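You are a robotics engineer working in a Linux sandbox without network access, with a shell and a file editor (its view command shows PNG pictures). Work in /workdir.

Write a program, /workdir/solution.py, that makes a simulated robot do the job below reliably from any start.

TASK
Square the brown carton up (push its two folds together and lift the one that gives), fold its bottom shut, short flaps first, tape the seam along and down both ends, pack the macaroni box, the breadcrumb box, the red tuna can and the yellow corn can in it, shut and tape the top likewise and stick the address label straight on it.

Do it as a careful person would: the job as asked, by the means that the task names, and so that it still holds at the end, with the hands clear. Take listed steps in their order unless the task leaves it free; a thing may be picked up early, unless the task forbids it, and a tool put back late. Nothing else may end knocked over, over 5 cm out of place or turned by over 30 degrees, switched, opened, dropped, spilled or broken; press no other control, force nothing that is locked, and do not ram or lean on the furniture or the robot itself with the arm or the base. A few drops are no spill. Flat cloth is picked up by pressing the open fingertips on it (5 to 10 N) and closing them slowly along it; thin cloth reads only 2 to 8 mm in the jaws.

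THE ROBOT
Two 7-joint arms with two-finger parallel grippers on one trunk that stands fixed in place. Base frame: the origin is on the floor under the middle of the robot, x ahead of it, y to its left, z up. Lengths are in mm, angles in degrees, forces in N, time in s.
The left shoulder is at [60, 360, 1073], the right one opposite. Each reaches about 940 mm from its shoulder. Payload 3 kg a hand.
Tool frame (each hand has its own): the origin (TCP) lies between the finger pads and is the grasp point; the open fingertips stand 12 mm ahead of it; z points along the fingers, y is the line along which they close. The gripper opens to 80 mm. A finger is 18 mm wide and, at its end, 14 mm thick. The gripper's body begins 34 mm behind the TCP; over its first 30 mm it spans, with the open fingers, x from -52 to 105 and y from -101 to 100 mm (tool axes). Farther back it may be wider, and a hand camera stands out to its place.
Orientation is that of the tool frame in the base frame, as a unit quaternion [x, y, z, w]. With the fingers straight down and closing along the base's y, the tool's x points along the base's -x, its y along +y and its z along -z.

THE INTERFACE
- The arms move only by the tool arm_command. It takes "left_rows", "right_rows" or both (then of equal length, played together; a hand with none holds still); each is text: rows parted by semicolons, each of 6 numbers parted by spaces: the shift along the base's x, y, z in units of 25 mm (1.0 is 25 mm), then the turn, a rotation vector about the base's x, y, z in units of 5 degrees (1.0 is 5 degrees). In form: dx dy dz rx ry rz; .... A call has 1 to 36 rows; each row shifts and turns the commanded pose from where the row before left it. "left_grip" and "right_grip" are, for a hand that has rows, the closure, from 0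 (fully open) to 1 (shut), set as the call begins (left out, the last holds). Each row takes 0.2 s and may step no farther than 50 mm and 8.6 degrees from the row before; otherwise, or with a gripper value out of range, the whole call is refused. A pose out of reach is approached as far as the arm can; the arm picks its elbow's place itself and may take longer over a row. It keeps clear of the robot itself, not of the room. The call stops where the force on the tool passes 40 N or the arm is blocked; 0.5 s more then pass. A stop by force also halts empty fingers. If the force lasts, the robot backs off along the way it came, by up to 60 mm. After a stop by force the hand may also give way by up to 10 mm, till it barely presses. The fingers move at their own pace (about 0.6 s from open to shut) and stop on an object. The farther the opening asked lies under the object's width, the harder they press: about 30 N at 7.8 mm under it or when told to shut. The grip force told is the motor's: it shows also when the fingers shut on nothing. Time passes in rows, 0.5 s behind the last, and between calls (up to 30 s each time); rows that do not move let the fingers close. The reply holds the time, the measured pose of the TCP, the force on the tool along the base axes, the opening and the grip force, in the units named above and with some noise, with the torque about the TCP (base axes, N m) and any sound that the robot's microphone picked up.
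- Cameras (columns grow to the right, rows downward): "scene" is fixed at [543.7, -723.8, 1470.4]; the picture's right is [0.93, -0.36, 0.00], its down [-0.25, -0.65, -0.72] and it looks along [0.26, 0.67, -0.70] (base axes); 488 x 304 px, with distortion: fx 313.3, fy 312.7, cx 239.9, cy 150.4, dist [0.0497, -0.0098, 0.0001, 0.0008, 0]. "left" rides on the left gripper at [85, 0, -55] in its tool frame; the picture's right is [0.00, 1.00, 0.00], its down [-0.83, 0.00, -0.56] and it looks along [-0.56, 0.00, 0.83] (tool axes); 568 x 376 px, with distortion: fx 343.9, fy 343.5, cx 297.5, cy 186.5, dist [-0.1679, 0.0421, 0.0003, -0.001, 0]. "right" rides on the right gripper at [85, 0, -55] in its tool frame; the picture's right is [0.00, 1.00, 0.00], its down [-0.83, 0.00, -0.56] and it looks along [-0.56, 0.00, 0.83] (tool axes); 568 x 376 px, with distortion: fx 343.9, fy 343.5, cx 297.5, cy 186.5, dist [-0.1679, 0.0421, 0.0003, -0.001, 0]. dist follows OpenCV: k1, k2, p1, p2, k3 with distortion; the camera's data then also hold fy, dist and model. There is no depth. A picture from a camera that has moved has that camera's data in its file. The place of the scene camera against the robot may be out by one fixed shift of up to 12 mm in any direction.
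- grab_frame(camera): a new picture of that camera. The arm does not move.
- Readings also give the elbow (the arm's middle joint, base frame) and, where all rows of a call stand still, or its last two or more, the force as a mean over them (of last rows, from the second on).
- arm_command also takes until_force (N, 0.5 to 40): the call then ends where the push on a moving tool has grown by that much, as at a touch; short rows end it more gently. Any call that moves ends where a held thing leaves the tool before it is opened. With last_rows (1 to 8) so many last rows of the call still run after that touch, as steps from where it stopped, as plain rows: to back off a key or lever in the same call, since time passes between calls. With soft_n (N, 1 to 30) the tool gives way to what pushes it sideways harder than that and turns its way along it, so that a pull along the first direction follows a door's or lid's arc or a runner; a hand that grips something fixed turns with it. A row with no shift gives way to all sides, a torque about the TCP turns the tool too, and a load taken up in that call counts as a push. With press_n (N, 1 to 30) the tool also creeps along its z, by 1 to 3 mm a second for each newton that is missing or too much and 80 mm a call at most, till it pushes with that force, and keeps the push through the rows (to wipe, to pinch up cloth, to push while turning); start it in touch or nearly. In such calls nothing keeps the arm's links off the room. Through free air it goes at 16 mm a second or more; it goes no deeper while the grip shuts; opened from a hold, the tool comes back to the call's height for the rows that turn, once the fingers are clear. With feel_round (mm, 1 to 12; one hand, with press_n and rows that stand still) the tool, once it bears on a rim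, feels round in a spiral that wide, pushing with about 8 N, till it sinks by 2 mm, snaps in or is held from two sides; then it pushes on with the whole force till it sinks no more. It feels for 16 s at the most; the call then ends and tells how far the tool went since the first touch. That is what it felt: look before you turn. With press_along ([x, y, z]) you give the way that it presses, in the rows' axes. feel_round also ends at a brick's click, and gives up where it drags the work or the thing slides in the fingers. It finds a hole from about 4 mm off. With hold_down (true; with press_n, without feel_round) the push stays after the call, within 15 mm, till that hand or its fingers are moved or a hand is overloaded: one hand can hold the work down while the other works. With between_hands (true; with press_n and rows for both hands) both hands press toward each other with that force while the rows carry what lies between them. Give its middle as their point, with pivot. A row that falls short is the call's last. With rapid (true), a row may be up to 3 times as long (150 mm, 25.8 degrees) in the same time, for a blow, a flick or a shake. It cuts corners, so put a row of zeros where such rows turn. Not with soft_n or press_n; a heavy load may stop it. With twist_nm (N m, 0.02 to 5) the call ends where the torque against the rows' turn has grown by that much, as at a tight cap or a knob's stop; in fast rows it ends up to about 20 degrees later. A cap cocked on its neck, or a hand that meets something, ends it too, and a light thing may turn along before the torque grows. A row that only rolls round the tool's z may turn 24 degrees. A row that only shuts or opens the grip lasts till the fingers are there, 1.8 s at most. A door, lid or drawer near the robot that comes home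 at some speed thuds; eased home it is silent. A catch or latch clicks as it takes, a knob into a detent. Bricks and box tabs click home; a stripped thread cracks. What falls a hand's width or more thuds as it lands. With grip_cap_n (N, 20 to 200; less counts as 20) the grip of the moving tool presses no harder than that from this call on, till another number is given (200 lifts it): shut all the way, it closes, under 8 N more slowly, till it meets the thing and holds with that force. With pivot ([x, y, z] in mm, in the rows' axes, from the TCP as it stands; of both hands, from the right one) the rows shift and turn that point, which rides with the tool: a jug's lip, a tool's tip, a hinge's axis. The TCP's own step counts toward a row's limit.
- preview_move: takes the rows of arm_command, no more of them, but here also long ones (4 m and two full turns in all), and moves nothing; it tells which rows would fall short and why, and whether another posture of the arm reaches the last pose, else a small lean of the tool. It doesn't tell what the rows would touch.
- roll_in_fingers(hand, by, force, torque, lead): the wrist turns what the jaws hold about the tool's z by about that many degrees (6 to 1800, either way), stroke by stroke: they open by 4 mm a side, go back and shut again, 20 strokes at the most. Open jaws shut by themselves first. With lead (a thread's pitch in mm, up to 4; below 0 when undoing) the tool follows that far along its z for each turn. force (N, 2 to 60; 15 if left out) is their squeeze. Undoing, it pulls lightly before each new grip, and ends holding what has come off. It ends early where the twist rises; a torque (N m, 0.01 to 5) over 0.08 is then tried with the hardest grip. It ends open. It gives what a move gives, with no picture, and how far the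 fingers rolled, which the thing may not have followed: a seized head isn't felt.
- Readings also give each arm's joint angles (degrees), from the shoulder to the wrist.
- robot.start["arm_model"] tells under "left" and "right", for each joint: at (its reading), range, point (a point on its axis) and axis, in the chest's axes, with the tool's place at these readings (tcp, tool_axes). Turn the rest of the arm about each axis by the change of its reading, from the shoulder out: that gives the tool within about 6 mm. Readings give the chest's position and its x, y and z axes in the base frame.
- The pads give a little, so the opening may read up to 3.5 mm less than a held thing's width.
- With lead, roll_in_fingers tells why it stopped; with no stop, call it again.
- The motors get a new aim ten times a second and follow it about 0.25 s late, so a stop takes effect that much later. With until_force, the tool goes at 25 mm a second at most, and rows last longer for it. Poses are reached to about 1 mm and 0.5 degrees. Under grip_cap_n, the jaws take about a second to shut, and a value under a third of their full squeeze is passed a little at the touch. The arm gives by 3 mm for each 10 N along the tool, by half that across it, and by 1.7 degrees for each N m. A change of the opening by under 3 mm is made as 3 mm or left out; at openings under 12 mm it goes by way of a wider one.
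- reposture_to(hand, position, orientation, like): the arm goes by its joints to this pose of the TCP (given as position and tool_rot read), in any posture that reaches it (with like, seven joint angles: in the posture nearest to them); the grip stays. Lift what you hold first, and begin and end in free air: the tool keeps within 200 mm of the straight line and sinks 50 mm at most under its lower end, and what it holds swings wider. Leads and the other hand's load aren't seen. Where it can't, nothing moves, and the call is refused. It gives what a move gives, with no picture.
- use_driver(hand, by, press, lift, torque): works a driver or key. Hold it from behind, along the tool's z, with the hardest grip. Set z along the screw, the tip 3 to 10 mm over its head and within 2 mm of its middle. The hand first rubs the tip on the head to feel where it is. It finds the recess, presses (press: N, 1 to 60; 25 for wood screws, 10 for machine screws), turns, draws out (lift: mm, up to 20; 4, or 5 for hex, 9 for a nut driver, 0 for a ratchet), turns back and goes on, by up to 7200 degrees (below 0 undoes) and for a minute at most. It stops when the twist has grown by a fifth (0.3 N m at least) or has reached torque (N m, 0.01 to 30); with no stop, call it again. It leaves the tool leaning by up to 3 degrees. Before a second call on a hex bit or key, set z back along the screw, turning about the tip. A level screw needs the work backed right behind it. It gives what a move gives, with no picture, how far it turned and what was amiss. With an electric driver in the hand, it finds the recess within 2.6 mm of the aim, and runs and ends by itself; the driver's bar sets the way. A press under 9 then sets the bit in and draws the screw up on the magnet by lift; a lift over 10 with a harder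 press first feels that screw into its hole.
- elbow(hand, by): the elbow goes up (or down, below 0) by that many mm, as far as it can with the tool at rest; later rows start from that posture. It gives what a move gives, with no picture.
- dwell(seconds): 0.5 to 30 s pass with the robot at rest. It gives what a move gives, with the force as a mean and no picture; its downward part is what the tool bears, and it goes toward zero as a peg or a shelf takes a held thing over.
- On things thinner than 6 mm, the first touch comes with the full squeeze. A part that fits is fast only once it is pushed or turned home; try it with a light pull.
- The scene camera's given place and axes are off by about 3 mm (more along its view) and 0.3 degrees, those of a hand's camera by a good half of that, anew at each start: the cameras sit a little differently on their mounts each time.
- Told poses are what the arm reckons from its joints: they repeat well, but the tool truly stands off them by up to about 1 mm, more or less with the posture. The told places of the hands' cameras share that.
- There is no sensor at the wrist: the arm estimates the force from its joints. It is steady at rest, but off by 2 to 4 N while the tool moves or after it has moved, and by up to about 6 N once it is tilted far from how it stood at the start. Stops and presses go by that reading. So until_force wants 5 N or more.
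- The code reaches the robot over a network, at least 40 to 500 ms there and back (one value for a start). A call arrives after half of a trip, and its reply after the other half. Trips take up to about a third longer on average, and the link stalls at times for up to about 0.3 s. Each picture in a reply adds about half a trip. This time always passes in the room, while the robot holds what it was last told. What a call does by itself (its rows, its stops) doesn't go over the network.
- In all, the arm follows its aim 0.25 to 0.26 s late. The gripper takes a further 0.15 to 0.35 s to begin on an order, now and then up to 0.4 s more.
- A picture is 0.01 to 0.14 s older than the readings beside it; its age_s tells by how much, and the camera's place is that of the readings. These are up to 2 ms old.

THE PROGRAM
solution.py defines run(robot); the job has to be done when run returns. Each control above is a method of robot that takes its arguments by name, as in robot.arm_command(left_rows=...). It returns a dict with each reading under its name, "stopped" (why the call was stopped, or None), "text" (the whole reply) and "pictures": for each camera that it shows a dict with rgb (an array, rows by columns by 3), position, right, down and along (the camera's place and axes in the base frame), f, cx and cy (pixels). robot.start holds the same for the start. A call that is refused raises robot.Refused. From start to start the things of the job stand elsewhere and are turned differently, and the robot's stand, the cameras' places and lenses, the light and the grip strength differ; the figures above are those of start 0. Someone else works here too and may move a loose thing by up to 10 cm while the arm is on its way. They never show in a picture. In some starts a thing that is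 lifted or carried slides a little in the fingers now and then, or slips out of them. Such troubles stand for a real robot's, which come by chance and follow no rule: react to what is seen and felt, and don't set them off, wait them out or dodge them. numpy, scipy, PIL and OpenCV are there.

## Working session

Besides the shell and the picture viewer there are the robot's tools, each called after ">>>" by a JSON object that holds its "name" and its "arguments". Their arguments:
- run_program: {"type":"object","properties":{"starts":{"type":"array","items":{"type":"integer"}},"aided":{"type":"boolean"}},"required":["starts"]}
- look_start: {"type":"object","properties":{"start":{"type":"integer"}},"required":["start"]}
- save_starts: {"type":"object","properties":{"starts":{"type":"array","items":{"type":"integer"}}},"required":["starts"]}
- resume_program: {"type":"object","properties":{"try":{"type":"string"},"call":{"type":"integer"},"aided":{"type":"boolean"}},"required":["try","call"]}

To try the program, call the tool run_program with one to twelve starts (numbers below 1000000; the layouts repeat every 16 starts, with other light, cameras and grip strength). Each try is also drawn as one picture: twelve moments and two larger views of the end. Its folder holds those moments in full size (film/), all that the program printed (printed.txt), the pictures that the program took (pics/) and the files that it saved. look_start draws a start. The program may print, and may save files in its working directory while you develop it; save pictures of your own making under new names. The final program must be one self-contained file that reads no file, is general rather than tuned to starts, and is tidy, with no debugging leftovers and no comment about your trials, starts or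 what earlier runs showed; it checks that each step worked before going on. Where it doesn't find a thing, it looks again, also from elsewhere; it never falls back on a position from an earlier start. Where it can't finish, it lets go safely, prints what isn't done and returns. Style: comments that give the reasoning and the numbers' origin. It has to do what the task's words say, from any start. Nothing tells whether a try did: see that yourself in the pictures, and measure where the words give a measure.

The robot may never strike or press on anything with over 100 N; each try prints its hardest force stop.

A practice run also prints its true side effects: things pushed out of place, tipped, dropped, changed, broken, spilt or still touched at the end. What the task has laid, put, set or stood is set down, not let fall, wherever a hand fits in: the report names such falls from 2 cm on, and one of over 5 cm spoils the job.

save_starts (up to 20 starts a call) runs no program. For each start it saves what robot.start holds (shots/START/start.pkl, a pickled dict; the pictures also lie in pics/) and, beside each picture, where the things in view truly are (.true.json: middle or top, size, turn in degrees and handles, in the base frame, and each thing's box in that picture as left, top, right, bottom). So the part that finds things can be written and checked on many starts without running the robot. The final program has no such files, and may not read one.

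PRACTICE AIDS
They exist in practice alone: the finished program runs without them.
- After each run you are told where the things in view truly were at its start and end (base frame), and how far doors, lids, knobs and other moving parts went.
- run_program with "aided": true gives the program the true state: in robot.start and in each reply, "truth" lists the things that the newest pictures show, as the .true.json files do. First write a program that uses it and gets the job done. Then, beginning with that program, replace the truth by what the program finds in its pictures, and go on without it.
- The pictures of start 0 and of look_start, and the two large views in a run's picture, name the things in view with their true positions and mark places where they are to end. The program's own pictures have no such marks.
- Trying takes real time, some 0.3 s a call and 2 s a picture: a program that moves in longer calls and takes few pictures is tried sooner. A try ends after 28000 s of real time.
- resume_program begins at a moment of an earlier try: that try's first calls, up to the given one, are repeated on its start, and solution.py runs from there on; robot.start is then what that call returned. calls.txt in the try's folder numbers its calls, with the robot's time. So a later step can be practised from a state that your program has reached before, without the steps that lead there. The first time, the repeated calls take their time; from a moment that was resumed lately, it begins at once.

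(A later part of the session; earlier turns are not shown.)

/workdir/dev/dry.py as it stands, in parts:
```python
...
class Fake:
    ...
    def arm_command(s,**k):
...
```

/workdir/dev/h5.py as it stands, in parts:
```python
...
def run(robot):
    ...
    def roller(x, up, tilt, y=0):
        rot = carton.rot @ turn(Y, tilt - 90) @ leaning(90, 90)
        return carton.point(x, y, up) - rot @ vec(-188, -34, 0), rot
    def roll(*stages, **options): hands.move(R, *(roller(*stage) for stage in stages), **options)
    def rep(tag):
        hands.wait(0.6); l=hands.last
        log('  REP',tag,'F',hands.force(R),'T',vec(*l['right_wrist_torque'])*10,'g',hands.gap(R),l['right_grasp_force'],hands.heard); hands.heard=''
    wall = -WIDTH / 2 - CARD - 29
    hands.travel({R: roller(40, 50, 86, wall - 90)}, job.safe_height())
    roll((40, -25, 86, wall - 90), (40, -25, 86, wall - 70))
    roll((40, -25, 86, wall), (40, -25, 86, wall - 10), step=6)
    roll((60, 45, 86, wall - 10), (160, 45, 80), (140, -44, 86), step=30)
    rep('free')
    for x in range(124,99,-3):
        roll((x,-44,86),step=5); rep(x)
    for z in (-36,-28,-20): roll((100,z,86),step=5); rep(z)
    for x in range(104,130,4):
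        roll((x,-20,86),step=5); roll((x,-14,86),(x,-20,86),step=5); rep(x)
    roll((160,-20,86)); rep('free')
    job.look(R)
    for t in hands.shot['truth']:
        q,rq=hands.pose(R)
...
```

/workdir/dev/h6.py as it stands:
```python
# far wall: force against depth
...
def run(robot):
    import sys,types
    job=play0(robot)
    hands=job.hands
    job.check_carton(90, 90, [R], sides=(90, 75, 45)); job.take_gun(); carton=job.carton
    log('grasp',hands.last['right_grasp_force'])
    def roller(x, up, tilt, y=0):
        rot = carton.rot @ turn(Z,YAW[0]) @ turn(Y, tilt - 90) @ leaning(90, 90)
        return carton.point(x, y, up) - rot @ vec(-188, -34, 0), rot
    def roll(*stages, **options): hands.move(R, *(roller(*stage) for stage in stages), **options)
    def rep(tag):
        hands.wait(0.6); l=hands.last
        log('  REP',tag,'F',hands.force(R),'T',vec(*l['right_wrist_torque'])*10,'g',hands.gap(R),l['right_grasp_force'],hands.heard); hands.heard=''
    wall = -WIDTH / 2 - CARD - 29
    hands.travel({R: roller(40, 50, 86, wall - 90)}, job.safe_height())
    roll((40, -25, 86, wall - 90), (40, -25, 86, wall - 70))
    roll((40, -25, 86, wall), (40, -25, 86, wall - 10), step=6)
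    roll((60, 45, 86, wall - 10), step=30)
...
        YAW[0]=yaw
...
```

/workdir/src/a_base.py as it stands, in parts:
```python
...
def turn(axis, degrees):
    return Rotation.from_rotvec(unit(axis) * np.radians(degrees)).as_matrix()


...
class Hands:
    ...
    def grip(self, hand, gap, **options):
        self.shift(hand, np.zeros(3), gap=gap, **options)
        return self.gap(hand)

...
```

>>> {"name": "resume_program", "arguments": {"try": "041_start4", "call": 142, "aided": true}}

```text
start 4: the program ran to its end; ended at 410 s after 61 calls; force stops 0; side effects: kit carton back bottom is still touched; kit carton front bottom is still touched; kit tape gun is still touched; picture: runs/043_start4/film.png
truly, at the start (base frame, mm): macaroni box middle [924.0, -263.0, 770.0], turned -142.0 degrees; brown carton inside top [678.0, -325.0, 828.0], turned -90.0 degrees; breadcrumb box middle [924.0, -450.0, 767.0], turned 175.0 degrees; red tuna can middle [765.0, -9.0, 769.0], turned 10.0 degrees; yellow corn can middle [605.0, -130.0, 771.0], turned -32.0 degrees; address label middle [848.0, -55.0, 825.0], turned -90.0 degrees; brown carton back bottom flap middle [634.0, -475.0, 761.0], turned to 0.0 degrees (shut 90.0, open 0.0); brown carton front bottom flap middle [634.0, -325.0, 752.0], turned to 0.0 degrees (shut 90.0, open 0.0); brown carton right bottom flap middle [638.0, -510.0, 754.0], turned to -0.0 degrees (shut 90.0, open 0.0); brown carton left bottom flap middle [638.0, -290.0, 758.0], turned to 0.0 degrees (shut 90.0, open 0.0); brown carton back wall middle [723.0, -475.0, 761.0], turned to 178.0 degrees (shut 90.0, open 0.0); brown carton left wall middle [723.0, -290.0, 758.0], turned to 2.0 degrees (shut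 90.0, open 0.0)
truly, at the end (base frame, mm): brown carton middle [670.0, -274.0, 876.0], turned 2.0 degrees; macaroni box middle [827.0, -347.0, 804.0], turned 90.0 degrees; brown carton inside top [667.0, -197.0, 921.0], turned 2.0 degrees; breadcrumb box middle [827.0, -345.0, 767.0], turned 90.0 degrees; red tuna can middle [675.0, 7.0, 769.0], turned 99.0 degrees; yellow corn can middle [585.0, 7.0, 771.0], turned -32.0 degrees; address label middle [848.0, -55.0, 825.0], turned -90.0 degrees; brown carton left bottom flap middle [597.0, -202.0, 923.0], turned to 90.0 degrees (shut 90.0, open 0.0); red tape gun middle [873.0, -185.0, 1049.0], turned 1.0 degrees; brown carton left wall middle [559.0, -201.0, 876.0], turned to 87.4 degrees (shut 90.0, open 0.0); brown carton back bottom flap middle [672.0, -158.0, 927.0], turned to 90.3 degrees (shut 90.0, open 0.0); brown carton front bottom flap middle [669.0, -236.0, 927.0], turned to 90.3 degrees (shut 90.0, open 0.0); brown carton back wall middle [671.0, -120.0, 876.0], turned to 92.6 degrees (shut 90.0, open 0.0); brown carton right bottom flap middle [744.0, -193.0, 923.0], turned to 90.0 degrees (shut 90.0, open 0.0); brown carton front top flap middle [670.0, -273.0, 788.0], turned to 1.8 degrees (shut 90.0, open 0.0); brown carton right wall middle [782.0, -193.0, 876.0], turned to 87.4 degrees (shut 90.0, open 0.0)
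truly, parts that move: brown carton back bottom flap turns from 90 (shut) to 0 (open) degrees: 0 at the start, 0 to 90.3 on the way, 90.3 at the end; brown carton front bottom flap turns from 90 (shut) to 0 (open) degrees: 0 at the start, 0 to 90.3 on the way, 90.3 at the end; brown carton right bottom flap turns from 90 (shut) to 0 (open) degrees: -0 at the start, -0 to 90 on the way, 90 at the end; brown carton left bottom flap turns from 90 (shut) to 0 (open) degrees: 0 at the start, 0 to 90 on the way, 90 at the end; brown carton back wall turns from 90 (shut) to 0 (open) degrees: 178 at the start, 92.6 to 178 on the way, 92.6 at the end; brown carton left wall turns from 90 (shut) to 0 (open) degrees: 2 at the start, 2 to 87.4 on the way, 87.4 at the end; brown carton left top flap turns from 90 (shut) to 0 (open) degrees: 1 at the start, 1 to 1 on the way, 1 at the end; brown carton front top flap turns from 90 (shut) to 0 (open) degrees: 1.5 at the start, 1.4 to 1.8 on the way, 1.8 at the end
```

```bash
cd /workdir && grep -E "REP|GUN|reach|grasp|SEE" runs/043_start4/log.txt | cut -c1-200
```

```text
SEE carton  [ 672.3 -196.1  927. ] y2.7 [80.6 90.  82.5 88.3  2.6] q0.96/0.98/183 ERR [1.8 0.4 0. ] 0.7
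SEE gun  [ 657.4 -730.2  779. ] y9.8  q0.98/1.00/192 ERR [-0.6 -1.2  0. ] -0.2
grasp 21.4
  REP free F [-4.9 -0.2 -4. ] T [-0.3  1.2 -1.9] g 22.0 22.1 
  REP 124 F [-2.9 -0.6 -4.6] T [ 2.  -1.7 -2.1] g 22.0 22.1 
  REP 121 F [-1.1  0.2 -5.1] T [ 2.  -4.7 -1. ] g 22.0 21.8 
  REP 118 F [-0.6 -0.5 -4.3] T [ 2.  -6.6 -1. ] g 22.0 22.4 
  REP 115 F [-0.2 -0.6 -4.8] T [ 2.7 -4.4 -1.6] g 22.4 21.4 
  REP 112 F [ 0.  -1.1 -4.4] T [ 2.7 -7.2 -0.9] g 22.4 22.2 heard: rip
  REP 109 F [-0.3 -1.2 -4.9] T [ 1.5 -6.7 -1.1] g 22.8 21.7 
  REP 106 F [-0.4 -1.  -5. ] T [ 1.9 -6.4 -3.3] g 23.2 22.8 
  REP 103 F [ 0.7 -1.4 -3.7] T [ 1.9 -6.6 -1.2] g 23.6 21.7 
  REP 100 F [ 0.3 -0.9 -5.1] T [ 2.2 -6.3 -1.2] g 24.0 21.8 
  REP -36 F [ 0.  -1.3 -6.2] T [ 2.9 -5.2 -2.6] g 24.0 21.6 heard: rip
  REP -28 F [ 0.1 -0.8 -6.1] T [ 2.4 -7.7 -1.8] g 24.0 22.0 
  REP -20 F [ 0.1 -0.9 -5.5] T [ 1.9 -7.1 -1.2] g 24.0 21.9 
  REP 104 F [-2.  -0.4 -3.8] T [ 0.6 -2.1 -2.5] g 23.6 21.6 
  REP 108 F [-2.2 -0.9 -3.1] T [ 0.4 -3.5 -0.4] g 23.2 21.9 
  REP 112 F [-3.2 -0.5 -3.9] T [ 0.8 -1.7 -2.2] g 22.8 22.4 
  REP 116 F [-1.7 -0.9 -3.7] T [ 0.6 -3.1  0.2] g 22.4 22.1 
  REP 120 F [-2.  -1.3 -4.3] T [ 2.4 -4.6 -0.3] g 22.0 21.9 
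  REP 124 F [-3.4 -1.3 -4.6] T [ 0.  -2.4  0. ] g 22.0 22.4 
  REP 128 F [-4.1 -1.  -4.1] T [ 2.5  0.9 -0.7] g 22.0 22.1 
  REP free F [-4.4  0.1 -3.8] T [ 1.3  1.4 -1. ] g 22.0 22.2 
    GUN 1.0 90 [-49.7  17.5   1. ] [44.7 -0.1  1. ]
reach [(86, np.float64(0.05763695864275418)), (90, np.float64(0.08738705736363653)), (95, np.float64(0.21194387768085574)), (100, np.float64(6.148049513433469)), (105, np.float64(18.715311416455403))]
```

```bash
cd /workdir; grep -l grip_cap dev/*.py | head; python3 - <<'E'
s=open('/workdir/dev/h5.py').read()
a=s.index("    rep('free')\n    for x in range(124"); 
s=s[:a]+'''    for yaw in (-2.8,2.8,-6,0):
        YAW[0]=yaw
        roll((160,45,80),(140,-38,86),step=30); rep('free yaw %s'%yaw)
        for x in range(126,101,-2):
            roll((x,-38,86),step=5); h=hands.heard; rep(x)
            if 'rip' in h: break
        roll((150,-38,86),(160,45,80),(165,110,70),step=30); rep('away')
    hands.grip(R,0,grip_cap_n=70); rep('cap70')
'''
s=s.replace("rot = carton.rot @ turn(Y","rot = carton.rot @ turn(Z,YAW[0]) @ turn(Y").replace("WIDE=8","WIDE=8; YAW=[0]").replace(", (160, 45, 80), (140, -44, 86), step=30",", step=30")
open('/workdir/dev/h6.py','w').write(s)
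E
dev/b h6.py 41_4 s6
```

```text
041_start4 MARK s6 call 142 real 354
```

>>> {"name": "resume_program", "arguments": {"try": "041_start4", "call": 142, "aided": true}}

```text
start 4: the program ran to its end; ended at 441 s after 84 calls; force stops 0; side effects: kit carton back bottom is still touched; kit carton front bottom is still touched; kit tape gun is still touched; picture: runs/044_start4/film.png
truly, at the start (base frame, mm): macaroni box middle [924.0, -263.0, 770.0], turned -142.0 degrees; brown carton inside top [678.0, -325.0, 828.0], turned -90.0 degrees; breadcrumb box middle [924.0, -450.0, 767.0], turned 175.0 degrees; red tuna can middle [765.0, -9.0, 769.0], turned 10.0 degrees; yellow corn can middle [605.0, -130.0, 771.0], turned -32.0 degrees; address label middle [848.0, -55.0, 825.0], turned -90.0 degrees; brown carton back bottom flap middle [634.0, -475.0, 761.0], turned to 0.0 degrees (shut 90.0, open 0.0); brown carton front bottom flap middle [634.0, -325.0, 752.0], turned to 0.0 degrees (shut 90.0, open 0.0); brown carton right bottom flap middle [638.0, -510.0, 754.0], turned to -0.0 degrees (shut 90.0, open 0.0); brown carton left bottom flap middle [638.0, -290.0, 758.0], turned to 0.0 degrees (shut 90.0, open 0.0); brown carton back wall middle [723.0, -475.0, 761.0], turned to 178.0 degrees (shut 90.0, open 0.0); brown carton left wall middle [723.0, -290.0, 758.0], turned to 2.0 degrees (shut 90.0, open 0.0)
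truly, at the end (base frame, mm): brown carton middle [670.0, -274.0, 876.0], turned 2.0 degrees; macaroni box middle [827.0, -347.0, 804.0], turned 90.0 degrees; brown carton inside top [667.0, -197.0, 921.0], turned 2.0 degrees; breadcrumb box middle [827.0, -345.0, 767.0], turned 90.0 degrees; red tuna can middle [675.0, 7.0, 769.0], turned 99.0 degrees; yellow corn can middle [585.0, 7.0, 771.0], turned -32.0 degrees; address label middle [848.0, -55.0, 825.0], turned -90.0 degrees; brown carton left bottom flap middle [597.0, -201.0, 923.0], turned to 90.0 degrees (shut 90.0, open 0.0); red tape gun middle [836.0, -186.0, 1184.0], turned 3.0 degrees; brown carton left wall middle [559.0, -201.0, 876.0], turned to 87.4 degrees (shut 90.0, open 0.0); brown carton back bottom flap middle [672.0, -158.0, 927.0], turned to 90.3 degrees (shut 90.0, open 0.0); brown carton front bottom flap middle [669.0, -236.0, 927.0], turned to 90.3 degrees (shut 90.0, open 0.0); brown carton back wall middle [671.0, -120.0, 876.0], turned to 92.6 degrees (shut 90.0, open 0.0); brown carton right bottom flap middle [744.0, -192.0, 923.0], turned to 90.0 degrees (shut 90.0, open 0.0); brown carton left top flap middle [559.0, -201.0, 791.0], turned to 0.9 degrees (shut 90.0, open 0.0); brown carton front top flap middle [670.0, -273.0, 788.0], turned to 1.5 degrees (shut 90.0, open 0.0)
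truly, parts that move: brown carton back bottom flap turns from 90 (shut) to 0 (open) degrees: 0 at the start, 0 to 90.3 on the way, 90.3 at the end; brown carton front bottom flap turns from 90 (shut) to 0 (open) degrees: 0 at the start, 0 to 90.3 on the way, 90.3 at the end; brown carton right bottom flap turns from 90 (shut) to 0 (open) degrees: -0 at the start, -0 to 90 on the way, 90 at the end; brown carton left bottom flap turns from 90 (shut) to 0 (open) degrees: 0 at the start, 0 to 90 on the way, 90 at the end; brown carton back wall turns from 90 (shut) to 0 (open) degrees: 178 at the start, 92.6 to 178 on the way, 92.6 at the end; brown carton left wall turns from 90 (shut) to 0 (open) degrees: 2 at the start, 2 to 87.4 on the way, 87.4 at the end; brown carton left top flap turns from 90 (shut) to 0 (open) degrees: 1 at the start, 0.9 to 1 on the way, 0.9 at the end; brown carton front top flap turns from 90 (shut) to 0 (open) degrees: 1.5 at the start, 1.4 to 1.7 on the way, 1.5 at the end
```

```bash
cd /workdir && grep -E "REP|GUN|reach|grasp|SEE" $(ls -d runs/*_start4 | tail -1)/log.txt | cut -c1-120
```

```text
SEE carton  [ 672.3 -196.1  927. ] y2.7 [80.6 90.  82.5 88.3  2.6] q0.96/0.98/183 ERR [1.8 0.4 0. ] 0.7
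SEE gun  [ 657.4 -730.2  779. ] y9.8  q0.98/1.00/192 ERR [-0.6 -1.2  0. ] -0.2
grasp 21.4
  REP free yaw -2.8 F [-4.3 -0.5 -4.1] T [-0.6  0.6 -0.7] g 22.0 22.3 
  REP 126 F [-4.6 -0.5 -4.6] T [ 1.   1.3 -2.2] g 22.0 22.3 
  REP 124 F [-4.5  0.1 -4.6] T [1.7 0.5 0.2] g 22.0 21.7 
  REP 122 F [-2.4 -0.6 -3.6] T [ 0.6 -3.8 -1.1] g 22.0 22.5 
  REP 120 F [-1.4 -0.1 -3.5] T [-1.3 -5.8 -1.5] g 22.0 22.2 
  REP 118 F [-0.4  0.4 -4. ] T [ 0.1 -4.4 -2.8] g 22.0 22.1 
  REP 116 F [-0.1  0.4 -3.5] T [ 0.4 -4.  -3.8] g 22.0 21.8 
  REP 114 F [ 0.3  0.  -4.1] T [ 0.4 -5.7 -1.3] g 22.4 21.5 heard: rip
  REP away F [-3.5  0.  -4.5] T [ 1.2  3.7 -1.3] g 22.0 21.9 heard: snap
  REP free yaw 2.8 F [-3.8 -1.  -3.8] T [0.9 1.6 0.2] g 22.0 22.1 
  REP 126 F [-3.7 -1.2 -4.7] T [-0.4  0.3 -2. ] g 22.0 22.0 
  REP 124 F [-2.3 -0.7 -4.3] T [ 0.3 -3.3 -1.6] g 22.0 21.8 
  REP 122 F [-0.9 -0.2 -4.9] T [ 0.  -5.6 -3. ] g 22.0 22.7 
  REP 120 F [-0.5  0.  -3.9] T [ 1.6 -5.5 -3.2] g 22.0 21.8 
  REP 118 F [-0.7  0.3 -4.1] T [ 1.4 -6.9 -2.7] g 22.0 21.8 
  REP 116 F [-0.1  0.9 -3.2] T [ 1.3 -7.7 -1.8] g 22.4 22.0 heard: rip
  REP away F [-3.2 -1.  -4.8] T [ 1.7  1.3 -1.4] g 22.0 22.6 heard: snap
  REP free yaw -6 F [-4.4 -0.7 -3.9] T [ 1.4  1.9 -1.4] g 22.0 21.9 
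  REP 126 F [-4.1 -0.5 -3.7] T [ 0.6  1.3 -1.3] g 22.0 21.9 
  REP 124 F [-2.3 -1.1 -4.2] T [ 0.2 -3.6  0.2] g 22.0 21.8 
  REP 122 F [-0.2 -0.7 -3.9] T [ 1.5 -6.5  1.3] g 22.0 22.0 
  REP 120 F [-0.2 -0.3 -4. ] T [ 1.7 -5.4  0.8] g 22.0 22.1 
  REP 118 F [-0.1  0.2 -4.3] T [ 1.7 -6.6  0.1] g 22.0 21.7 
  REP 116 F [-0.3  0.5 -4.3] T [ 2.8 -7.  -0.8] g 22.4 22.0 
  REP 114 F [ 0.2  0.3 -4.2] T [ 1.8 -7.9 -1.1] g 22.4 21.8 heard: rip
  REP away F [-2.6  0.2 -4.6] T [ 0.8  1.2 -0.5] g 22.0 22.4 heard: snap
  REP free yaw 0 F [-4.  -0.2 -4.4] T [ 0.3  0.9 -0.2] g 22.0 22.2 
  REP 126 F [-2.8  0.  -4.3] T [0.7 1.2 1.7] g 22.0 21.6 
  REP 124 F [-2.3  0.1 -3.9] T [ 1.4 -1.9 -0.4] g 22.0 21.9 
  REP 122 F [-1.5  0.1 -3.8] T [ 1.  -3.1 -0.2] g 22.0 22.2 
  REP 120 F [-0.6 -0.5 -4.3] T [ 1.5 -7.2 -2.1] g 22.0 21.7 
  REP 118 F [ 0.2 -0.8 -4.3] T [ 1.4 -6.6 -2. ] g 22.0 21.9 
  REP 116 F [-0.1 -1.  -4.5] T [ 1.7 -7.3 -2.4] g 22.0 21.9 
  REP 114 F [ 0.  -1.  -4.3] T [ 1.5 -6.4 -3.3] g 22.4 21.9 heard: rip
  REP away F [-2.2 -0.1 -4.2] T [0.9 1.5 0.4] g 22.0 21.8 heard: snap
  REP cap70 F [-2.3 -0.1 -4.2] T [1.  1.6 0.3] g 22.0 22.3 
```

```bash
cd /workdir && cat > solution.py <<'E'
def run(robot):
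    z='0 0 0 0 0 0; '*6+'0 0 0 0 0 0'
    r=robot.arm_command(left_rows=z,right_rows=z,left_grip=1,right_grip=1)
    print('GRIP',r['left_grasp_force'],r['right_grasp_force'])
E
grep -c . runs/041_start0/calls.txt; sed -n 150,153p runs/041_start0/calls.txt | cut -c1-200
```

```text
241
150 352.4 s arm_command
151 355.8 s arm_command
152 361.0 s arm_command
153 362.6 s arm_command
```

>>> {"name": "run_program", "arguments": {"starts": [16,17,18,19,20,21,22,23], "aided": true}}

```text
start 16: the program ran to its end; ended at 3 s after 1 calls; force stops 0; side effects: none; picture: runs/045_start16/film.png
truly, at the start (base frame, mm): brown carton middle [718.0, -132.0, 752.0], turned -92.0 degrees; macaroni box middle [911.0, -155.0, 770.0], turned 178.0 degrees; brown carton inside top [673.0, -130.0, 828.0], turned -92.0 degrees; breadcrumb box middle [900.0, -293.0, 767.0], turned -114.0 degrees; red tuna can middle [740.0, 150.0, 769.0], turned 91.0 degrees; yellow corn can middle [752.0, 65.0, 771.0], turned -135.0 degrees; address label middle [853.0, 62.0, 825.0], turned -94.0 degrees; brown carton back bottom flap middle [623.0, -278.0, 761.0], turned to 0.0 degrees (shut 90.0, open 0.0); brown carton right bottom flap middle [625.0, -313.0, 754.0], turned to -0.0 degrees (shut 90.0, open 0.0); brown carton front bottom flap middle [629.0, -128.0, 752.0], turned to 0.0 degrees (shut 90.0, open 0.0); brown carton left bottom flap middle [634.0, -93.0, 758.0], turned to 0.0 degrees (shut 90.0, open 0.0); brown carton back wall middle [711.0, -282.0, 761.0], turned to 178.0 degrees (shut 90.0, open 0.0); brown carton right wall middle [710.0, -317.0, 754.0], turned to 2.0 degrees (shut 90.0, open 0.0); brown carton left wall middle [719.0, -97.0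, 758.0], turned to 2.0 degrees (shut 90.0, open 0.0); brown carton back top flap middle [800.0, -285.0, 761.0], turned to 0.0 degrees (shut 90.0, open 0.0); brown carton front top flap middle [807.0, -136.0, 752.0], turned to 0.0 degrees (shut 90.0, open 0.0)
truly, at the end (base frame, mm): brown carton middle [718.0, -132.0, 752.0], turned -92.0 degrees; macaroni box middle [911.0, -155.0, 770.0], turned 178.0 degrees; brown carton inside top [673.0, -130.0, 828.0], turned -92.0 degrees; breadcrumb box middle [900.0, -293.0, 767.0], turned -114.0 degrees; red tuna can middle [740.0, 150.0, 769.0], turned 91.0 degrees; yellow corn can middle [752.0, 65.0, 771.0], turned -135.0 degrees; address label middle [853.0, 62.0, 825.0], turned -94.0 degrees; brown carton back bottom flap middle [623.0, -278.0, 761.0], turned to 0.0 degrees (shut 90.0, open 0.0); brown carton right bottom flap middle [625.0, -313.0, 754.0], turned to -0.0 degrees (shut 90.0, open 0.0); brown carton front bottom flap middle [629.0, -128.0, 752.0], turned to 0.0 degrees (shut 90.0, open 0.0); brown carton left bottom flap middle [634.0, -93.0, 758.0], turned to 0.0 degrees (shut 90.0, open 0.0); brown carton back wall middle [711.0, -282.0, 761.0], turned to 178.0 degrees (shut 90.0, open 0.0); brown carton right wall middle [710.0, -317.0, 754.0], turned to 2.0 degrees (shut 90.0, open 0.0); brown carton left wall middle [719.0, -97.0, 758.0], turned to 2.0 degrees (shut 90.0, open 0.0); brown carton back top flap middle [800.0, -285.0, 761.0], turned to 0.0 degrees (shut 90.0, open 0.0); brown carton front top flap middle [807.0, -136.0, 752.0], turned to 0.0 degrees (shut 90.0, open 0.0)
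truly, parts that move: brown carton back bottom flap turns from 90 (shut) to 0 (open) degrees: 0 at the start, 0 to 0 on the way, 0 at the end; brown carton right bottom flap turns from 90 (shut) to 0 (open) degrees: -0 at the start, -0 to -0 on the way, -0 at the end; brown carton front bottom flap turns from 90 (shut) to 0 (open) degrees: 0 at the start, 0 to 0 on the way, 0 at the end; brown carton left bottom flap turns from 90 (shut) to 0 (open) degrees: 0 at the start, 0 to 0 on the way, 0 at the end; brown carton back wall turns from 90 (shut) to 0 (open) degrees: 178 at the start, 178 to 178 on the way, 178 at the end; brown carton right wall turns from 90 (shut) to 0 (open) degrees: 2 at the start, 2 to 2 on the way, 2 at the end; brown carton left wall turns from 90 (shut) to 0 (open) degrees: 2 at the start, 2 to 2 on the way, 2 at the end; brown carton back top flap turns from 90 (shut) to 0 (open) degrees: 0 at the start, 0 to 0 on the way, 0 at the end
GRIP 32.9 33.1

start 17: the program ran to its end; ended at 3 s after 1 calls; force stops 0; side effects: none; picture: runs/045_start17/film.png
truly, at the start (base frame, mm): brown carton middle [723.0, -275.0, 752.0], turned -90.0 degrees; macaroni box middle [915.0, -227.0, 770.0], turned -168.0 degrees; brown carton inside top [678.0, -275.0, 828.0], turned -90.0 degrees; breadcrumb box middle [909.0, -411.0, 767.0], turned -99.0 degrees; red tuna can middle [589.0, -2.0, 769.0], turned 174.0 degrees; yellow corn can middle [741.0, -17.0, 771.0], turned 44.0 degrees; address label middle [848.0, -5.0, 825.0], turned -90.0 degrees; brown carton back bottom flap middle [634.0, -425.0, 761.0], turned to 0.0 degrees (shut 90.0, open 0.0); brown carton front bottom flap middle [634.0, -275.0, 752.0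], turned to 0.0 degrees (shut 90.0, open 0.0); brown carton left bottom flap middle [638.0, -240.0, 758.0], turned to 0.0 degrees (shut 90.0, open 0.0); brown carton right bottom flap middle [638.0, -460.0, 754.0], turned to -0.0 degrees (shut 90.0, open 0.0); brown carton back wall middle [723.0, -425.0, 761.0], turned to 178.0 degrees (shut 90.0, open 0.0); brown carton left wall middle [723.0, -240.0, 758.0], turned to 2.0 degrees (shut 90.0, open 0.0)
truly, at the end (base frame, mm): brown carton middle [723.0, -275.0, 752.0], turned -90.0 degrees; macaroni box middle [915.0, -227.0, 770.0], turned -168.0 degrees; brown carton inside top [678.0, -275.0, 828.0], turned -90.0 degrees; breadcrumb box middle [909.0, -411.0, 767.0], turned -99.0 degrees; red tuna can middle [589.0, -2.0, 769.0], turned 174.0 degrees; yellow corn can middle [741.0, -17.0, 771.0], turned 44.0 degrees; address label middle [848.0, -5.0, 825.0], turned -90.0 degrees; brown carton back bottom flap middle [634.0, -425.0, 761.0], turned to 0.0 degrees (shut 90.0, open 0.0); brown carton front bottom flap middle [634.0, -275.0, 752.0], turned to 0.0 degrees (shut 90.0, open 0.0); brown carton left bottom flap middle [638.0, -240.0, 758.0], turned to 0.0 degrees (shut 90.0, open 0.0); brown carton right bottom flap middle [638.0, -460.0, 754.0], turned to -0.0 degrees (shut 90.0, open 0.0); brown carton back wall middle [723.0, -425.0, 761.0], turned to 178.0 degrees (shut 90.0, open 0.0); brown carton left wall middle [723.0, -240.0, 758.0], turned to 2.0 degrees (shut 90.0, open 0.0)
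truly, parts that move: brown carton back bottom flap turns from 90 (shut) to 0 (open) degrees: 0 at the start, 0 to 0 on the way, 0 at the end; brown carton front bottom flap turns from 90 (shut) to 0 (open) degrees: 0 at the start, 0 to 0 on the way, 0 at the end; brown carton left bottom flap turns from 90 (shut) to 0 (open) degrees: 0 at the start, 0 to 0 on the way, 0 at the end; brown carton right bottom flap turns from 90 (shut) to 0 (open) degrees: -0 at the start, -0 to -0 on the way, -0 at the end; brown carton back wall turns from 90 (shut) to 0 (open) degrees: 178 at the start, 178 to 178 on the way, 178 at the end; brown carton left wall turns from 90 (shut) to 0 (open) degrees: 2 at the start, 2 to 2 on the way, 2 at the end
GRIP 27.2 27.0

start 18: the program ran to its end; ended at 3 s after 1 calls; force stops 0; side effects: none; picture: runs/045_start18/film.png
truly, at the start (base frame, mm): brown carton middle [688.0, -141.0, 752.0], turned -74.0 degrees; macaroni box middle [721.0, 25.0, 770.0], turned 3.0 degrees; brown carton inside top [646.0, -154.0, 828.0], turned -74.0 degrees; breadcrumb box middle [924.0, -220.0, 767.0], turned 150.0 degrees; red tuna can middle [631.0, 215.0, 769.0], turned 33.0 degrees; yellow corn can middle [762.0, 115.0, 771.0], turned -27.0 degrees; address label middle [879.0, 50.0, 825.0], turned -105.0 degrees; brown carton back bottom flap middle [646.0, -310.0, 761.0], turned to 0.0 degrees (shut 90.0, open 0.0); brown carton front bottom flap middle [603.0, -166.0, 752.0], turned to 0.0 degrees (shut 90.0, open 0.0); brown carton left bottom flap middle [597.0, -131.0, 758.0], turned to 0.0 degrees (shut 90.0, open 0.0); brown carton back wall middle [731.0, -285.0, 761.0], turned to 178.0 degrees (shut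 90.0, open 0.0); brown carton left wall middle [678.0, -107.0, 758.0], turned to 2.0 degrees (shut 90.0, open 0.0); brown carton back top flap middle [816.0, -260.0, 761.0], turned to 0.0 degrees (shut 90.0, open 0.0); brown carton front top flap middle [774.0, -116.0, 752.0], turned to 0.0 degrees (shut 90.0, open 0.0); brown carton left top flap middle [760.0, -83.0, 758.0], turned to 0.0 degrees (shut 90.0, open 0.0); label feeder middle [904.0, 43.0, 787.0], turned -105.0 degrees
truly, at the end (base frame, mm): brown carton middle [688.0, -141.0, 752.0], turned -74.0 degrees; macaroni box middle [721.0, 25.0, 770.0], turned 3.0 degrees; brown carton inside top [646.0, -154.0, 828.0], turned -74.0 degrees; breadcrumb box middle [924.0, -220.0, 767.0], turned 150.0 degrees; red tuna can middle [631.0, 215.0, 769.0], turned 33.0 degrees; yellow corn can middle [762.0, 115.0, 771.0], turned -27.0 degrees; address label middle [879.0, 50.0, 825.0], turned -105.0 degrees; brown carton back bottom flap middle [646.0, -310.0, 761.0], turned to 0.0 degrees (shut 90.0, open 0.0); brown carton front bottom flap middle [603.0, -166.0, 752.0], turned to 0.0 degrees (shut 90.0, open 0.0); brown carton left bottom flap middle [597.0, -131.0, 758.0], turned to 0.0 degrees (shut 90.0, open 0.0); brown carton back wall middle [731.0, -285.0, 761.0], turned to 178.0 degrees (shut 90.0, open 0.0); brown carton left wall middle [678.0, -107.0, 758.0], turned to 2.0 degrees (shut 90.0, open 0.0); brown carton back top flap middle [816.0, -260.0, 761.0], turned to 0.0 degrees (shut 90.0, open 0.0); brown carton front top flap middle [774.0, -116.0, 752.0], turned to 0.0 degrees (shut 90.0, open 0.0); brown carton left top flap middle [760.0, -83.0, 758.0], turned to 0.0 degrees (shut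 90.0, open 0.0); label feeder middle [904.0, 43.0, 787.0], turned -105.0 degrees
truly, parts that move: brown carton back bottom flap turns from 90 (shut) to 0 (open) degrees: 0 at the start, 0 to 0 on the way, 0 at the end; brown carton front bottom flap turns from 90 (shut) to 0 (open) degrees: 0 at the start, 0 to 0 on the way, 0 at the end; brown carton left bottom flap turns from 90 (shut) to 0 (open) degrees: 0 at the start, 0 to 0 on the way, 0 at the end; brown carton back wall turns from 90 (shut) to 0 (open) degrees: 178 at the start, 178 to 178 on the way, 178 at the end; brown carton left wall turns from 90 (shut) to 0 (open) degrees: 2 at the start, 2 to 2 on the way, 2 at the end; brown carton back top flap turns from 90 (shut) to 0 (open) degrees: 0 at the start, 0 to 0 on the way, 0 at the end; brown carton front top flap turns from 90 (shut) to 0 (open) degrees: 0 at the start, 0 to 0 on the way, 0 at the end; brown carton left top flap turns from 90 (shut) to 0 (open) degrees: 0 at the start, 0 to 0 on the way, 0 at the end
GRIP 21.8 19.9

start 19: the program ran to its end; ended at 3 s after 1 calls; force stops 0; side effects: none; picture: runs/045_start19/film.png
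truly, at the start (base frame, mm): brown carton middle [723.0, -25.0, 752.0], turned -90.0 degrees; macaroni box middle [893.0, 37.0, 770.0], turned 79.0 degrees; brown carton inside top [678.0, -25.0, 828.0], turned -90.0 degrees; breadcrumb box middle [928.0, -194.0, 767.0], turned -89.0 degrees; red tuna can middle [689.0, 276.0, 769.0], turned 143.0 degrees; yellow corn can middle [588.0, 251.0, 771.0], turned 16.0 degrees; address label middle [848.0, 245.0, 825.0], turned -90.0 degrees; brown carton back bottom flap middle [634.0, -175.0, 761.0], turned to 0.0 degrees (shut 90.0, open 0.0); brown carton back wall middle [723.0, -175.0, 761.0], turned to 178.0 degrees (shut 90.0, open 0.0); brown carton front bottom flap middle [634.0, -25.0, 752.0], turned to 0.0 degrees (shut 90.0, open 0.0); red tape gun middle [747.0, -396.0, 779.0], turned 10.0 degrees; brown carton back top flap middle [812.0, -175.0, 761.0], turned to 0.0 degrees (shut 90.0, open 0.0); brown carton left bottom flap middle [638.0, 10.0, 758.0], turned to 0.0 degrees (shut 90.0, open 0.0); brown carton left wall middle [723.0, 10.0, 758.0], turned to 2.0 degrees (shut 90.0, open 0.0); label feeder middle [874.0, 245.0, 787.0], turned -90.0 degrees; brown carton front top flap middle [812.0, -25.0, 752.0], turned to 0.0 degrees (shut 90.0, open 0.0)
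truly, at the end (base frame, mm): brown carton middle [723.0, -25.0, 752.0], turned -90.0 degrees; macaroni box middle [893.0, 37.0, 770.0], turned 79.0 degrees; brown carton inside top [678.0, -25.0, 828.0], turned -90.0 degrees; breadcrumb box middle [928.0, -194.0, 767.0], turned -89.0 degrees; red tuna can middle [689.0, 276.0, 769.0], turned 143.0 degrees; yellow corn can middle [588.0, 251.0, 771.0], turned 16.0 degrees; address label middle [848.0, 245.0, 825.0], turned -90.0 degrees; brown carton back bottom flap middle [634.0, -175.0, 761.0], turned to 0.0 degrees (shut 90.0, open 0.0); brown carton back wall middle [723.0, -175.0, 761.0], turned to 178.0 degrees (shut 90.0, open 0.0); brown carton front bottom flap middle [634.0, -25.0, 752.0], turned to 0.0 degrees (shut 90.0, open 0.0); red tape gun middle [747.0, -396.0, 779.0], turned 10.0 degrees; brown carton back top flap middle [812.0, -175.0, 761.0], turned to 0.0 degrees (shut 90.0, open 0.0); brown carton left bottom flap middle [638.0, 10.0, 758.0], turned to 0.0 degrees (shut 90.0, open 0.0); brown carton left wall middle [723.0, 10.0, 758.0], turned to 2.0 degrees (shut 90.0, open 0.0); label feeder middle [874.0, 245.0, 787.0], turned -90.0 degrees; brown carton front top flap middle [812.0, -25.0, 752.0], turned to 0.0 degrees (shut 90.0, open 0.0)
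truly, parts that move: brown carton back bottom flap turns from 90 (shut) to 0 (open) degrees: 0 at the start, 0 to 0 on the way, 0 at the end; brown carton back wall turns from 90 (shut) to 0 (open) degrees: 178 at the start, 178 to 178 on the way, 178 at the end; brown carton front bottom flap turns from 90 (shut) to 0 (open) degrees: 0 at the start, 0 to 0 on the way, 0 at the end; brown carton back top flap turns from 90 (shut) to 0 (open) degrees: 0 at the start, 0 to 0 on the way, 0 at the end; brown carton left bottom flap turns from 90 (shut) to 0 (open) degrees: 0 at the start, 0 to 0 on the way, 0 at the end; brown carton left wall turns from 90 (shut) to 0 (open) degrees: 2 at the start, 2 to 2 on the way, 2 at the end; brown carton front top flap turns from 90 (shut) to 0 (open) degrees: 0 at the start, 0 to 0 on the way, 0 at the end
GRIP 24.5 25.8

start 20: the program ran to its end; ended at 3 s after 1 calls; force stops 0; side effects: none; picture: runs/045_start20/film.png
truly, at the start (base frame, mm): brown carton middle [723.0, -325.0, 752.0], turned -90.0 degrees; macaroni box middle [924.0, -263.0, 770.0], turned -142.0 degrees; brown carton inside top [678.0, -325.0, 828.0], turned -90.0 degrees; breadcrumb box middle [924.0, -450.0, 767.0], turned 175.0 degrees; red tuna can middle [765.0, -9.0, 769.0], turned 10.0 degrees; yellow corn can middle [605.0, -130.0, 771.0], turned -32.0 degrees; address label middle [848.0, -55.0, 825.0], turned -90.0 degrees; brown carton back bottom flap middle [634.0, -475.0, 761.0], turned to 0.0 degrees (shut 90.0, open 0.0); brown carton front bottom flap middle [634.0, -325.0, 752.0], turned to 0.0 degrees (shut 90.0, open 0.0); brown carton left bottom flap middle [638.0, -290.0, 758.0], turned to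 0.0 degrees (shut 90.0, open 0.0); brown carton right bottom flap middle [638.0, -510.0, 754.0], turned to -0.0 degrees (shut 90.0, open 0.0); brown carton back wall middle [723.0, -475.0, 761.0], turned to 178.0 degrees (shut 90.0, open 0.0); brown carton left wall middle [723.0, -290.0, 758.0], turned to 2.0 degrees (shut 90.0, open 0.0); brown carton back top flap middle [812.0, -475.0, 761.0], turned to 0.0 degrees (shut 90.0, open 0.0); brown carton front top flap middle [812.0, -325.0, 752.0], turned to 0.0 degrees (shut 90.0, open 0.0); brown carton left top flap middle [808.0, -290.0, 758.0], turned to 0.0 degrees (shut 90.0, open 0.0)
truly, at the end (base frame, mm): brown carton middle [723.0, -325.0, 752.0], turned -90.0 degrees; macaroni box middle [924.0, -263.0, 770.0], turned -142.0 degrees; brown carton inside top [678.0, -325.0, 828.0], turned -90.0 degrees; breadcrumb box middle [924.0, -450.0, 767.0], turned 175.0 degrees; red tuna can middle [765.0, -9.0, 769.0], turned 10.0 degrees; yellow corn can middle [605.0, -130.0, 771.0], turned -32.0 degrees; address label middle [848.0, -55.0, 825.0], turned -90.0 degrees; brown carton back bottom flap middle [634.0, -475.0, 761.0], turned to 0.0 degrees (shut 90.0, open 0.0); brown carton front bottom flap middle [634.0, -325.0, 752.0], turned to 0.0 degrees (shut 90.0, open 0.0); brown carton left bottom flap middle [638.0, -290.0, 758.0], turned to 0.0 degrees (shut 90.0, open 0.0); brown carton right bottom flap middle [638.0, -510.0, 754.0], turned to -0.0 degrees (shut 90.0, open 0.0); brown carton back wall middle [723.0, -475.0, 761.0], turned to 178.0 degrees (shut 90.0, open 0.0); brown carton left wall middle [723.0, -290.0, 758.0], turned to 2.0 degrees (shut 90.0, open 0.0); brown carton back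 top flap middle [812.0, -475.0, 761.0], turned to 0.0 degrees (shut 90.0, open 0.0); brown carton front top flap middle [812.0, -325.0, 752.0], turned to 0.0 degrees (shut 90.0, open 0.0); brown carton left top flap middle [808.0, -290.0, 758.0], turned to 0.0 degrees (shut 90.0, open 0.0)
truly, parts that move: brown carton back bottom flap turns from 90 (shut) to 0 (open) degrees: 0 at the start, 0 to 0 on the way, 0 at the end; brown carton front bottom flap turns from 90 (shut) to 0 (open) degrees: 0 at the start, 0 to 0 on the way, 0 at the end; brown carton left bottom flap turns from 90 (shut) to 0 (open) degrees: 0 at the start, 0 to 0 on the way, 0 at the end; brown carton right bottom flap turns from 90 (shut) to 0 (open) degrees: -0 at the start, -0 to -0 on the way, -0 at the end; brown carton back wall turns from 90 (shut) to 0 (open) degrees: 178 at the start, 178 to 178 on the way, 178 at the end; brown carton left wall turns from 90 (shut) to 0 (open) degrees: 2 at the start, 2 to 2 on the way, 2 at the end; brown carton back top flap turns from 90 (shut) to 0 (open) degrees: 0 at the start, 0 to 0 on the way, 0 at the end; brown carton front top flap turns from 90 (shut) to 0 (open) degrees: 0 at the start, 0 to 0 on the way, 0 at the end
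GRIP 30.4 29.8

start 21: the program ran to its end; ended at 3 s after 1 calls; force stops 0; side effects: none; picture: runs/045_start21/film.png
truly, at the start (base frame, mm): brown carton middle [723.0, -225.0, 752.0], turned -90.0 degrees; macaroni box middle [919.0, -110.0, 770.0], turned 51.0 degrees; brown carton inside top [678.0, -225.0, 828.0], turned -90.0 degrees; breadcrumb box middle [939.0, -292.0, 767.0], turned -68.0 degrees; red tuna can middle [752.0, 11.0, 769.0], turned -93.0 degrees; yellow corn can middle [634.0, 60.0, 771.0], turned 133.0 degrees; address label middle [848.0, 45.0, 825.0], turned -90.0 degrees; label feeder middle [874.0, 45.0, 787.0], turned -90.0 degrees; brown carton back bottom flap middle [634.0, -375.0, 761.0], turned to 0.0 degrees (shut 90.0, open 0.0); brown carton front bottom flap middle [634.0, -225.0, 752.0], turned to 0.0 degrees (shut 90.0, open 0.0); brown carton left bottom flap middle [638.0, -190.0, 758.0], turned to 0.0 degrees (shut 90.0, open 0.0); brown carton back wall middle [723.0, -375.0, 761.0], turned to 178.0 degrees (shut 90.0, open 0.0); brown carton left wall middle [723.0, -190.0, 758.0], turned to 2.0 degrees (shut 90.0, open 0.0)
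truly, at the end (base frame, mm): brown carton middle [723.0, -225.0, 752.0], turned -90.0 degrees; macaroni box middle [919.0, -110.0, 770.0], turned 51.0 degrees; brown carton inside top [678.0, -225.0, 828.0], turned -90.0 degrees; breadcrumb box middle [939.0, -292.0, 767.0], turned -68.0 degrees; red tuna can middle [752.0, 11.0, 769.0], turned -93.0 degrees; yellow corn can middle [634.0, 60.0, 771.0], turned 133.0 degrees; address label middle [848.0, 45.0, 825.0], turned -90.0 degrees; label feeder middle [874.0, 45.0, 787.0], turned -90.0 degrees; brown carton back bottom flap middle [634.0, -375.0, 761.0], turned to 0.0 degrees (shut 90.0, open 0.0); brown carton right bottom flap middle [638.0, -410.0, 754.0], turned to -0.0 degrees (shut 90.0, open 0.0); brown carton front bottom flap middle [634.0, -225.0, 752.0], turned to 0.0 degrees (shut 90.0, open 0.0); brown carton left bottom flap middle [638.0, -190.0, 758.0], turned to 0.0 degrees (shut 90.0, open 0.0); brown carton back wall middle [723.0, -375.0, 761.0], turned to 178.0 degrees (shut 90.0, open 0.0); brown carton left wall middle [723.0, -190.0, 758.0], turned to 2.0 degrees (shut 90.0, open 0.0)
truly, parts that move: brown carton back bottom flap turns from 90 (shut) to 0 (open) degrees: 0 at the start, 0 to 0 on the way, 0 at the end; brown carton front bottom flap turns from 90 (shut) to 0 (open) degrees: 0 at the start, 0 to 0 on the way, 0 at the end; brown carton left bottom flap turns from 90 (shut) to 0 (open) degrees: 0 at the start, 0 to 0 on the way, 0 at the end; brown carton back wall turns from 90 (shut) to 0 (open) degrees: 178 at the start, 178 to 178 on the way, 178 at the end; brown carton left wall turns from 90 (shut) to 0 (open) degrees: 2 at the start, 2 to 2 on the way,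 2 at the end; brown carton right bottom flap turns from 90 (shut) to 0 (open) degrees: -0 at the start, -0 to -0 on the way, -0 at the end
GRIP 15.6 15.5

start 22: the program ran to its end; ended at 3 s after 1 calls; force stops 0; side effects: none; picture: runs/045_start22/film.png
truly, at the start (base frame, mm): brown carton middle [661.0, -131.0, 752.0], turned -73.0 degrees; macaroni box middle [926.0, -165.0, 770.0], turned 75.0 degrees; brown carton inside top [618.0, -144.0, 828.0], turned -73.0 degrees; breadcrumb box middle [920.0, -310.0, 767.0], turned 9.0 degrees; red tuna can middle [783.0, 64.0, 769.0], turned -161.0 degrees; yellow corn can middle [700.0, 169.0, 771.0], turned -120.0 degrees; address label middle [888.0, 78.0, 825.0], turned -92.0 degrees; brown carton back bottom flap middle [619.0, -300.0, 761.0], turned to 0.0 degrees (shut 90.0, open 0.0); brown carton right bottom flap middle [632.0, -333.0, 754.0], turned to -0.0 degrees (shut 90.0, open 0.0); brown carton front bottom flap middle [576.0, -157.0, 752.0], turned to 0.0 degrees (shut 90.0, open 0.0); brown carton left bottom flap middle [570.0, -122.0, 758.0], turned to 0.0 degrees (shut 90.0, open 0.0); brown carton back wall middle [704.0, -275.0, 761.0], turned to 178.0 degrees (shut 90.0, open 0.0); brown carton right wall middle [714.0, -309.0, 754.0], turned to 2.0 degrees (shut 90.0, open 0.0); label feeder middle [914.0, 77.0, 787.0], turned -92.0 degrees; brown carton left wall middle [651.0, -98.0, 758.0], turned to 2.0 degrees (shut 90.0, open 0.0); brown carton left top flap middle [732.0, -73.0, 758.0], turned to 0.0 degrees (shut 90.0, open 0.0)
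truly, at the end (base frame, mm): brown carton middle [661.0, -131.0, 752.0], turned -73.0 degrees; macaroni box middle [926.0, -165.0, 770.0], turned 75.0 degrees; brown carton inside top [618.0, -144.0, 828.0], turned -73.0 degrees; breadcrumb box middle [920.0, -310.0, 767.0], turned 9.0 degrees; red tuna can middle [783.0, 64.0, 769.0], turned -161.0 degrees; yellow corn can middle [700.0, 169.0, 771.0], turned -120.0 degrees; address label middle [888.0, 78.0, 825.0], turned -92.0 degrees; brown carton back bottom flap middle [619.0, -300.0, 761.0], turned to 0.0 degrees (shut 90.0, open 0.0); brown carton right bottom flap middle [632.0, -333.0, 754.0], turned to -0.0 degrees (shut 90.0, open 0.0); brown carton front bottom flap middle [576.0, -157.0, 752.0], turned to 0.0 degrees (shut 90.0, open 0.0); brown carton left bottom flap middle [570.0, -122.0, 758.0], turned to 0.0 degrees (shut 90.0, open 0.0); brown carton back wall middle [704.0, -275.0, 761.0], turned to 178.0 degrees (shut 90.0, open 0.0); brown carton right wall middle [714.0, -309.0, 754.0], turned to 2.0 degrees (shut 90.0, open 0.0); label feeder middle [914.0, 77.0, 787.0], turned -92.0 degrees; brown carton left wall middle [651.0, -98.0, 758.0], turned to 2.0 degrees (shut 90.0, open 0.0); brown carton left top flap middle [732.0, -73.0, 758.0], turned to 0.0 degrees (shut 90.0, open 0.0)
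truly, parts that move: brown carton back bottom flap turns from 90 (shut) to 0 (open) degrees: 0 at the start, 0 to 0 on the way, 0 at the end; brown carton right bottom flap turns from 90 (shut) to 0 (open) degrees: -0 at the start, -0 to -0 on the way, -0 at the end; brown carton front bottom flap turns from 90 (shut) to 0 (open) degrees: 0 at the start, 0 to 0 on the way, 0 at the end; brown carton left bottom flap turns from 90 (shut) to 0 (open) degrees: 0 at the start, 0 to 0 on the way, 0 at the end; brown carton back wall turns from 90 (shut) to 0 (open) degrees: 178 at the start, 178 to 178 on the way, 178 at the end; brown carton right wall turns from 90 (shut) to 0 (open) degrees: 2 at the start, 2 to 2 on the way, 2 at the end; brown carton left wall turns from 90 (shut) to 0 (open) degrees: 2 at the start, 2 to 2 on the way, 2 at the end; brown carton left top flap turns from 90 (shut) to 0 (open) degrees: 0 at the start, 0 to 0 on the way, 0 at the end
GRIP 17.4 17.6

start 23: the program ran to its end; ended at 3 s after 1 calls; force stops 0; side effects: none; picture: runs/045_start23/film.png
truly, at the start (base frame, mm): brown carton middle [735.0, -298.0, 752.0], turned -92.0 degrees; macaroni box middle [924.0, -173.0, 770.0], turned -70.0 degrees; brown carton inside top [690.0, -297.0, 828.0], turned -92.0 degrees; breadcrumb box middle [925.0, -389.0, 767.0], turned 1.0 degrees; red tuna can middle [634.0, -107.0, 769.0], turned 131.0 degrees; yellow corn can middle [668.0, 37.0, 771.0], turned -89.0 degrees; address label middle [839.0, -8.0, 825.0], turned -85.0 degrees; brown carton back bottom flap middle [641.0, -445.0, 761.0], turned to 0.0 degrees (shut 90.0, open 0.0); brown carton right bottom flap middle [644.0, -480.0, 754.0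], turned to -0.0 degrees (shut 90.0, open 0.0); brown carton front bottom flap middle [646.0, -295.0, 752.0], turned to 0.0 degrees (shut 90.0, open 0.0); brown carton left bottom flap middle [651.0, -260.0, 758.0], turned to 0.0 degrees (shut 90.0, open 0.0); brown carton back wall middle [730.0, -448.0, 761.0], turned to 178.0 degrees (shut 90.0, open 0.0); brown carton left wall middle [736.0, -263.0, 758.0], turned to 2.0 degrees (shut 90.0, open 0.0); brown carton back top flap middle [819.0, -451.0, 761.0], turned to 0.0 degrees (shut 90.0, open 0.0); red tape gun middle [751.0, -632.0, 779.0], turned 17.0 degrees; brown carton front top flap middle [824.0, -301.0, 752.0], turned to 0.0 degrees (shut 90.0, open 0.0)
truly, at the end (base frame, mm): brown carton middle [735.0, -298.0, 752.0], turned -92.0 degrees; macaroni box middle [924.0, -173.0, 770.0], turned -70.0 degrees; brown carton inside top [690.0, -297.0, 828.0], turned -92.0 degrees; breadcrumb box middle [925.0, -389.0, 767.0], turned 1.0 degrees; red tuna can middle [634.0, -107.0, 769.0], turned 131.0 degrees; yellow corn can middle [668.0, 37.0, 771.0], turned -89.0 degrees; address label middle [839.0, -8.0, 825.0], turned -85.0 degrees; brown carton back bottom flap middle [641.0, -445.0, 761.0], turned to 0.0 degrees (shut 90.0, open 0.0); brown carton right bottom flap middle [644.0, -480.0, 754.0], turned to -0.0 degrees (shut 90.0, open 0.0); brown carton front bottom flap middle [646.0, -295.0, 752.0], turned to 0.0 degrees (shut 90.0, open 0.0); brown carton left bottom flap middle [651.0, -260.0, 758.0], turned to 0.0 degrees (shut 90.0, open 0.0); brown carton back wall middle [730.0, -448.0, 761.0], turned to 178.0 degrees (shut 90.0, open 0.0); brown carton left wall middle [736.0,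 -263.0, 758.0], turned to 2.0 degrees (shut 90.0, open 0.0); brown carton back top flap middle [819.0, -451.0, 761.0], turned to 0.0 degrees (shut 90.0, open 0.0); red tape gun middle [751.0, -632.0, 779.0], turned 17.0 degrees; brown carton front top flap middle [824.0, -301.0, 752.0], turned to 0.0 degrees (shut 90.0, open 0.0)
truly, parts that move: brown carton back bottom flap turns from 90 (shut) to 0 (open) degrees: 0 at the start, 0 to 0 on the way, 0 at the end; brown carton right bottom flap turns from 90 (shut) to 0 (open) degrees: -0 at the start, -0 to -0 on the way, -0 at the end; brown carton front bottom flap turns from 90 (shut) to 0 (open) degrees: 0 at the start, 0 to 0 on the way, 0 at the end; brown carton left bottom flap turns from 90 (shut) to 0 (open) degrees: 0 at the start, 0 to 0 on the way, 0 at the end; brown carton back wall turns from 90 (shut) to 0 (open) degrees: 178 at the start, 178 to 178 on the way, 178 at the end; brown carton left wall turns from 90 (shut) to 0 (open) degrees: 2 at the start, 2 to 2 on the way, 2 at the end; brown carton back top flap turns from 90 (shut) to 0 (open) degrees: 0 at the start, 0 to 0 on the way, 0 at the end; brown carton front top flap turns from 90 (shut) to 0 (open) degrees: 0 at the start, 0 to 0 on the way, 0 at the end
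GRIP 28.3 28.8
```

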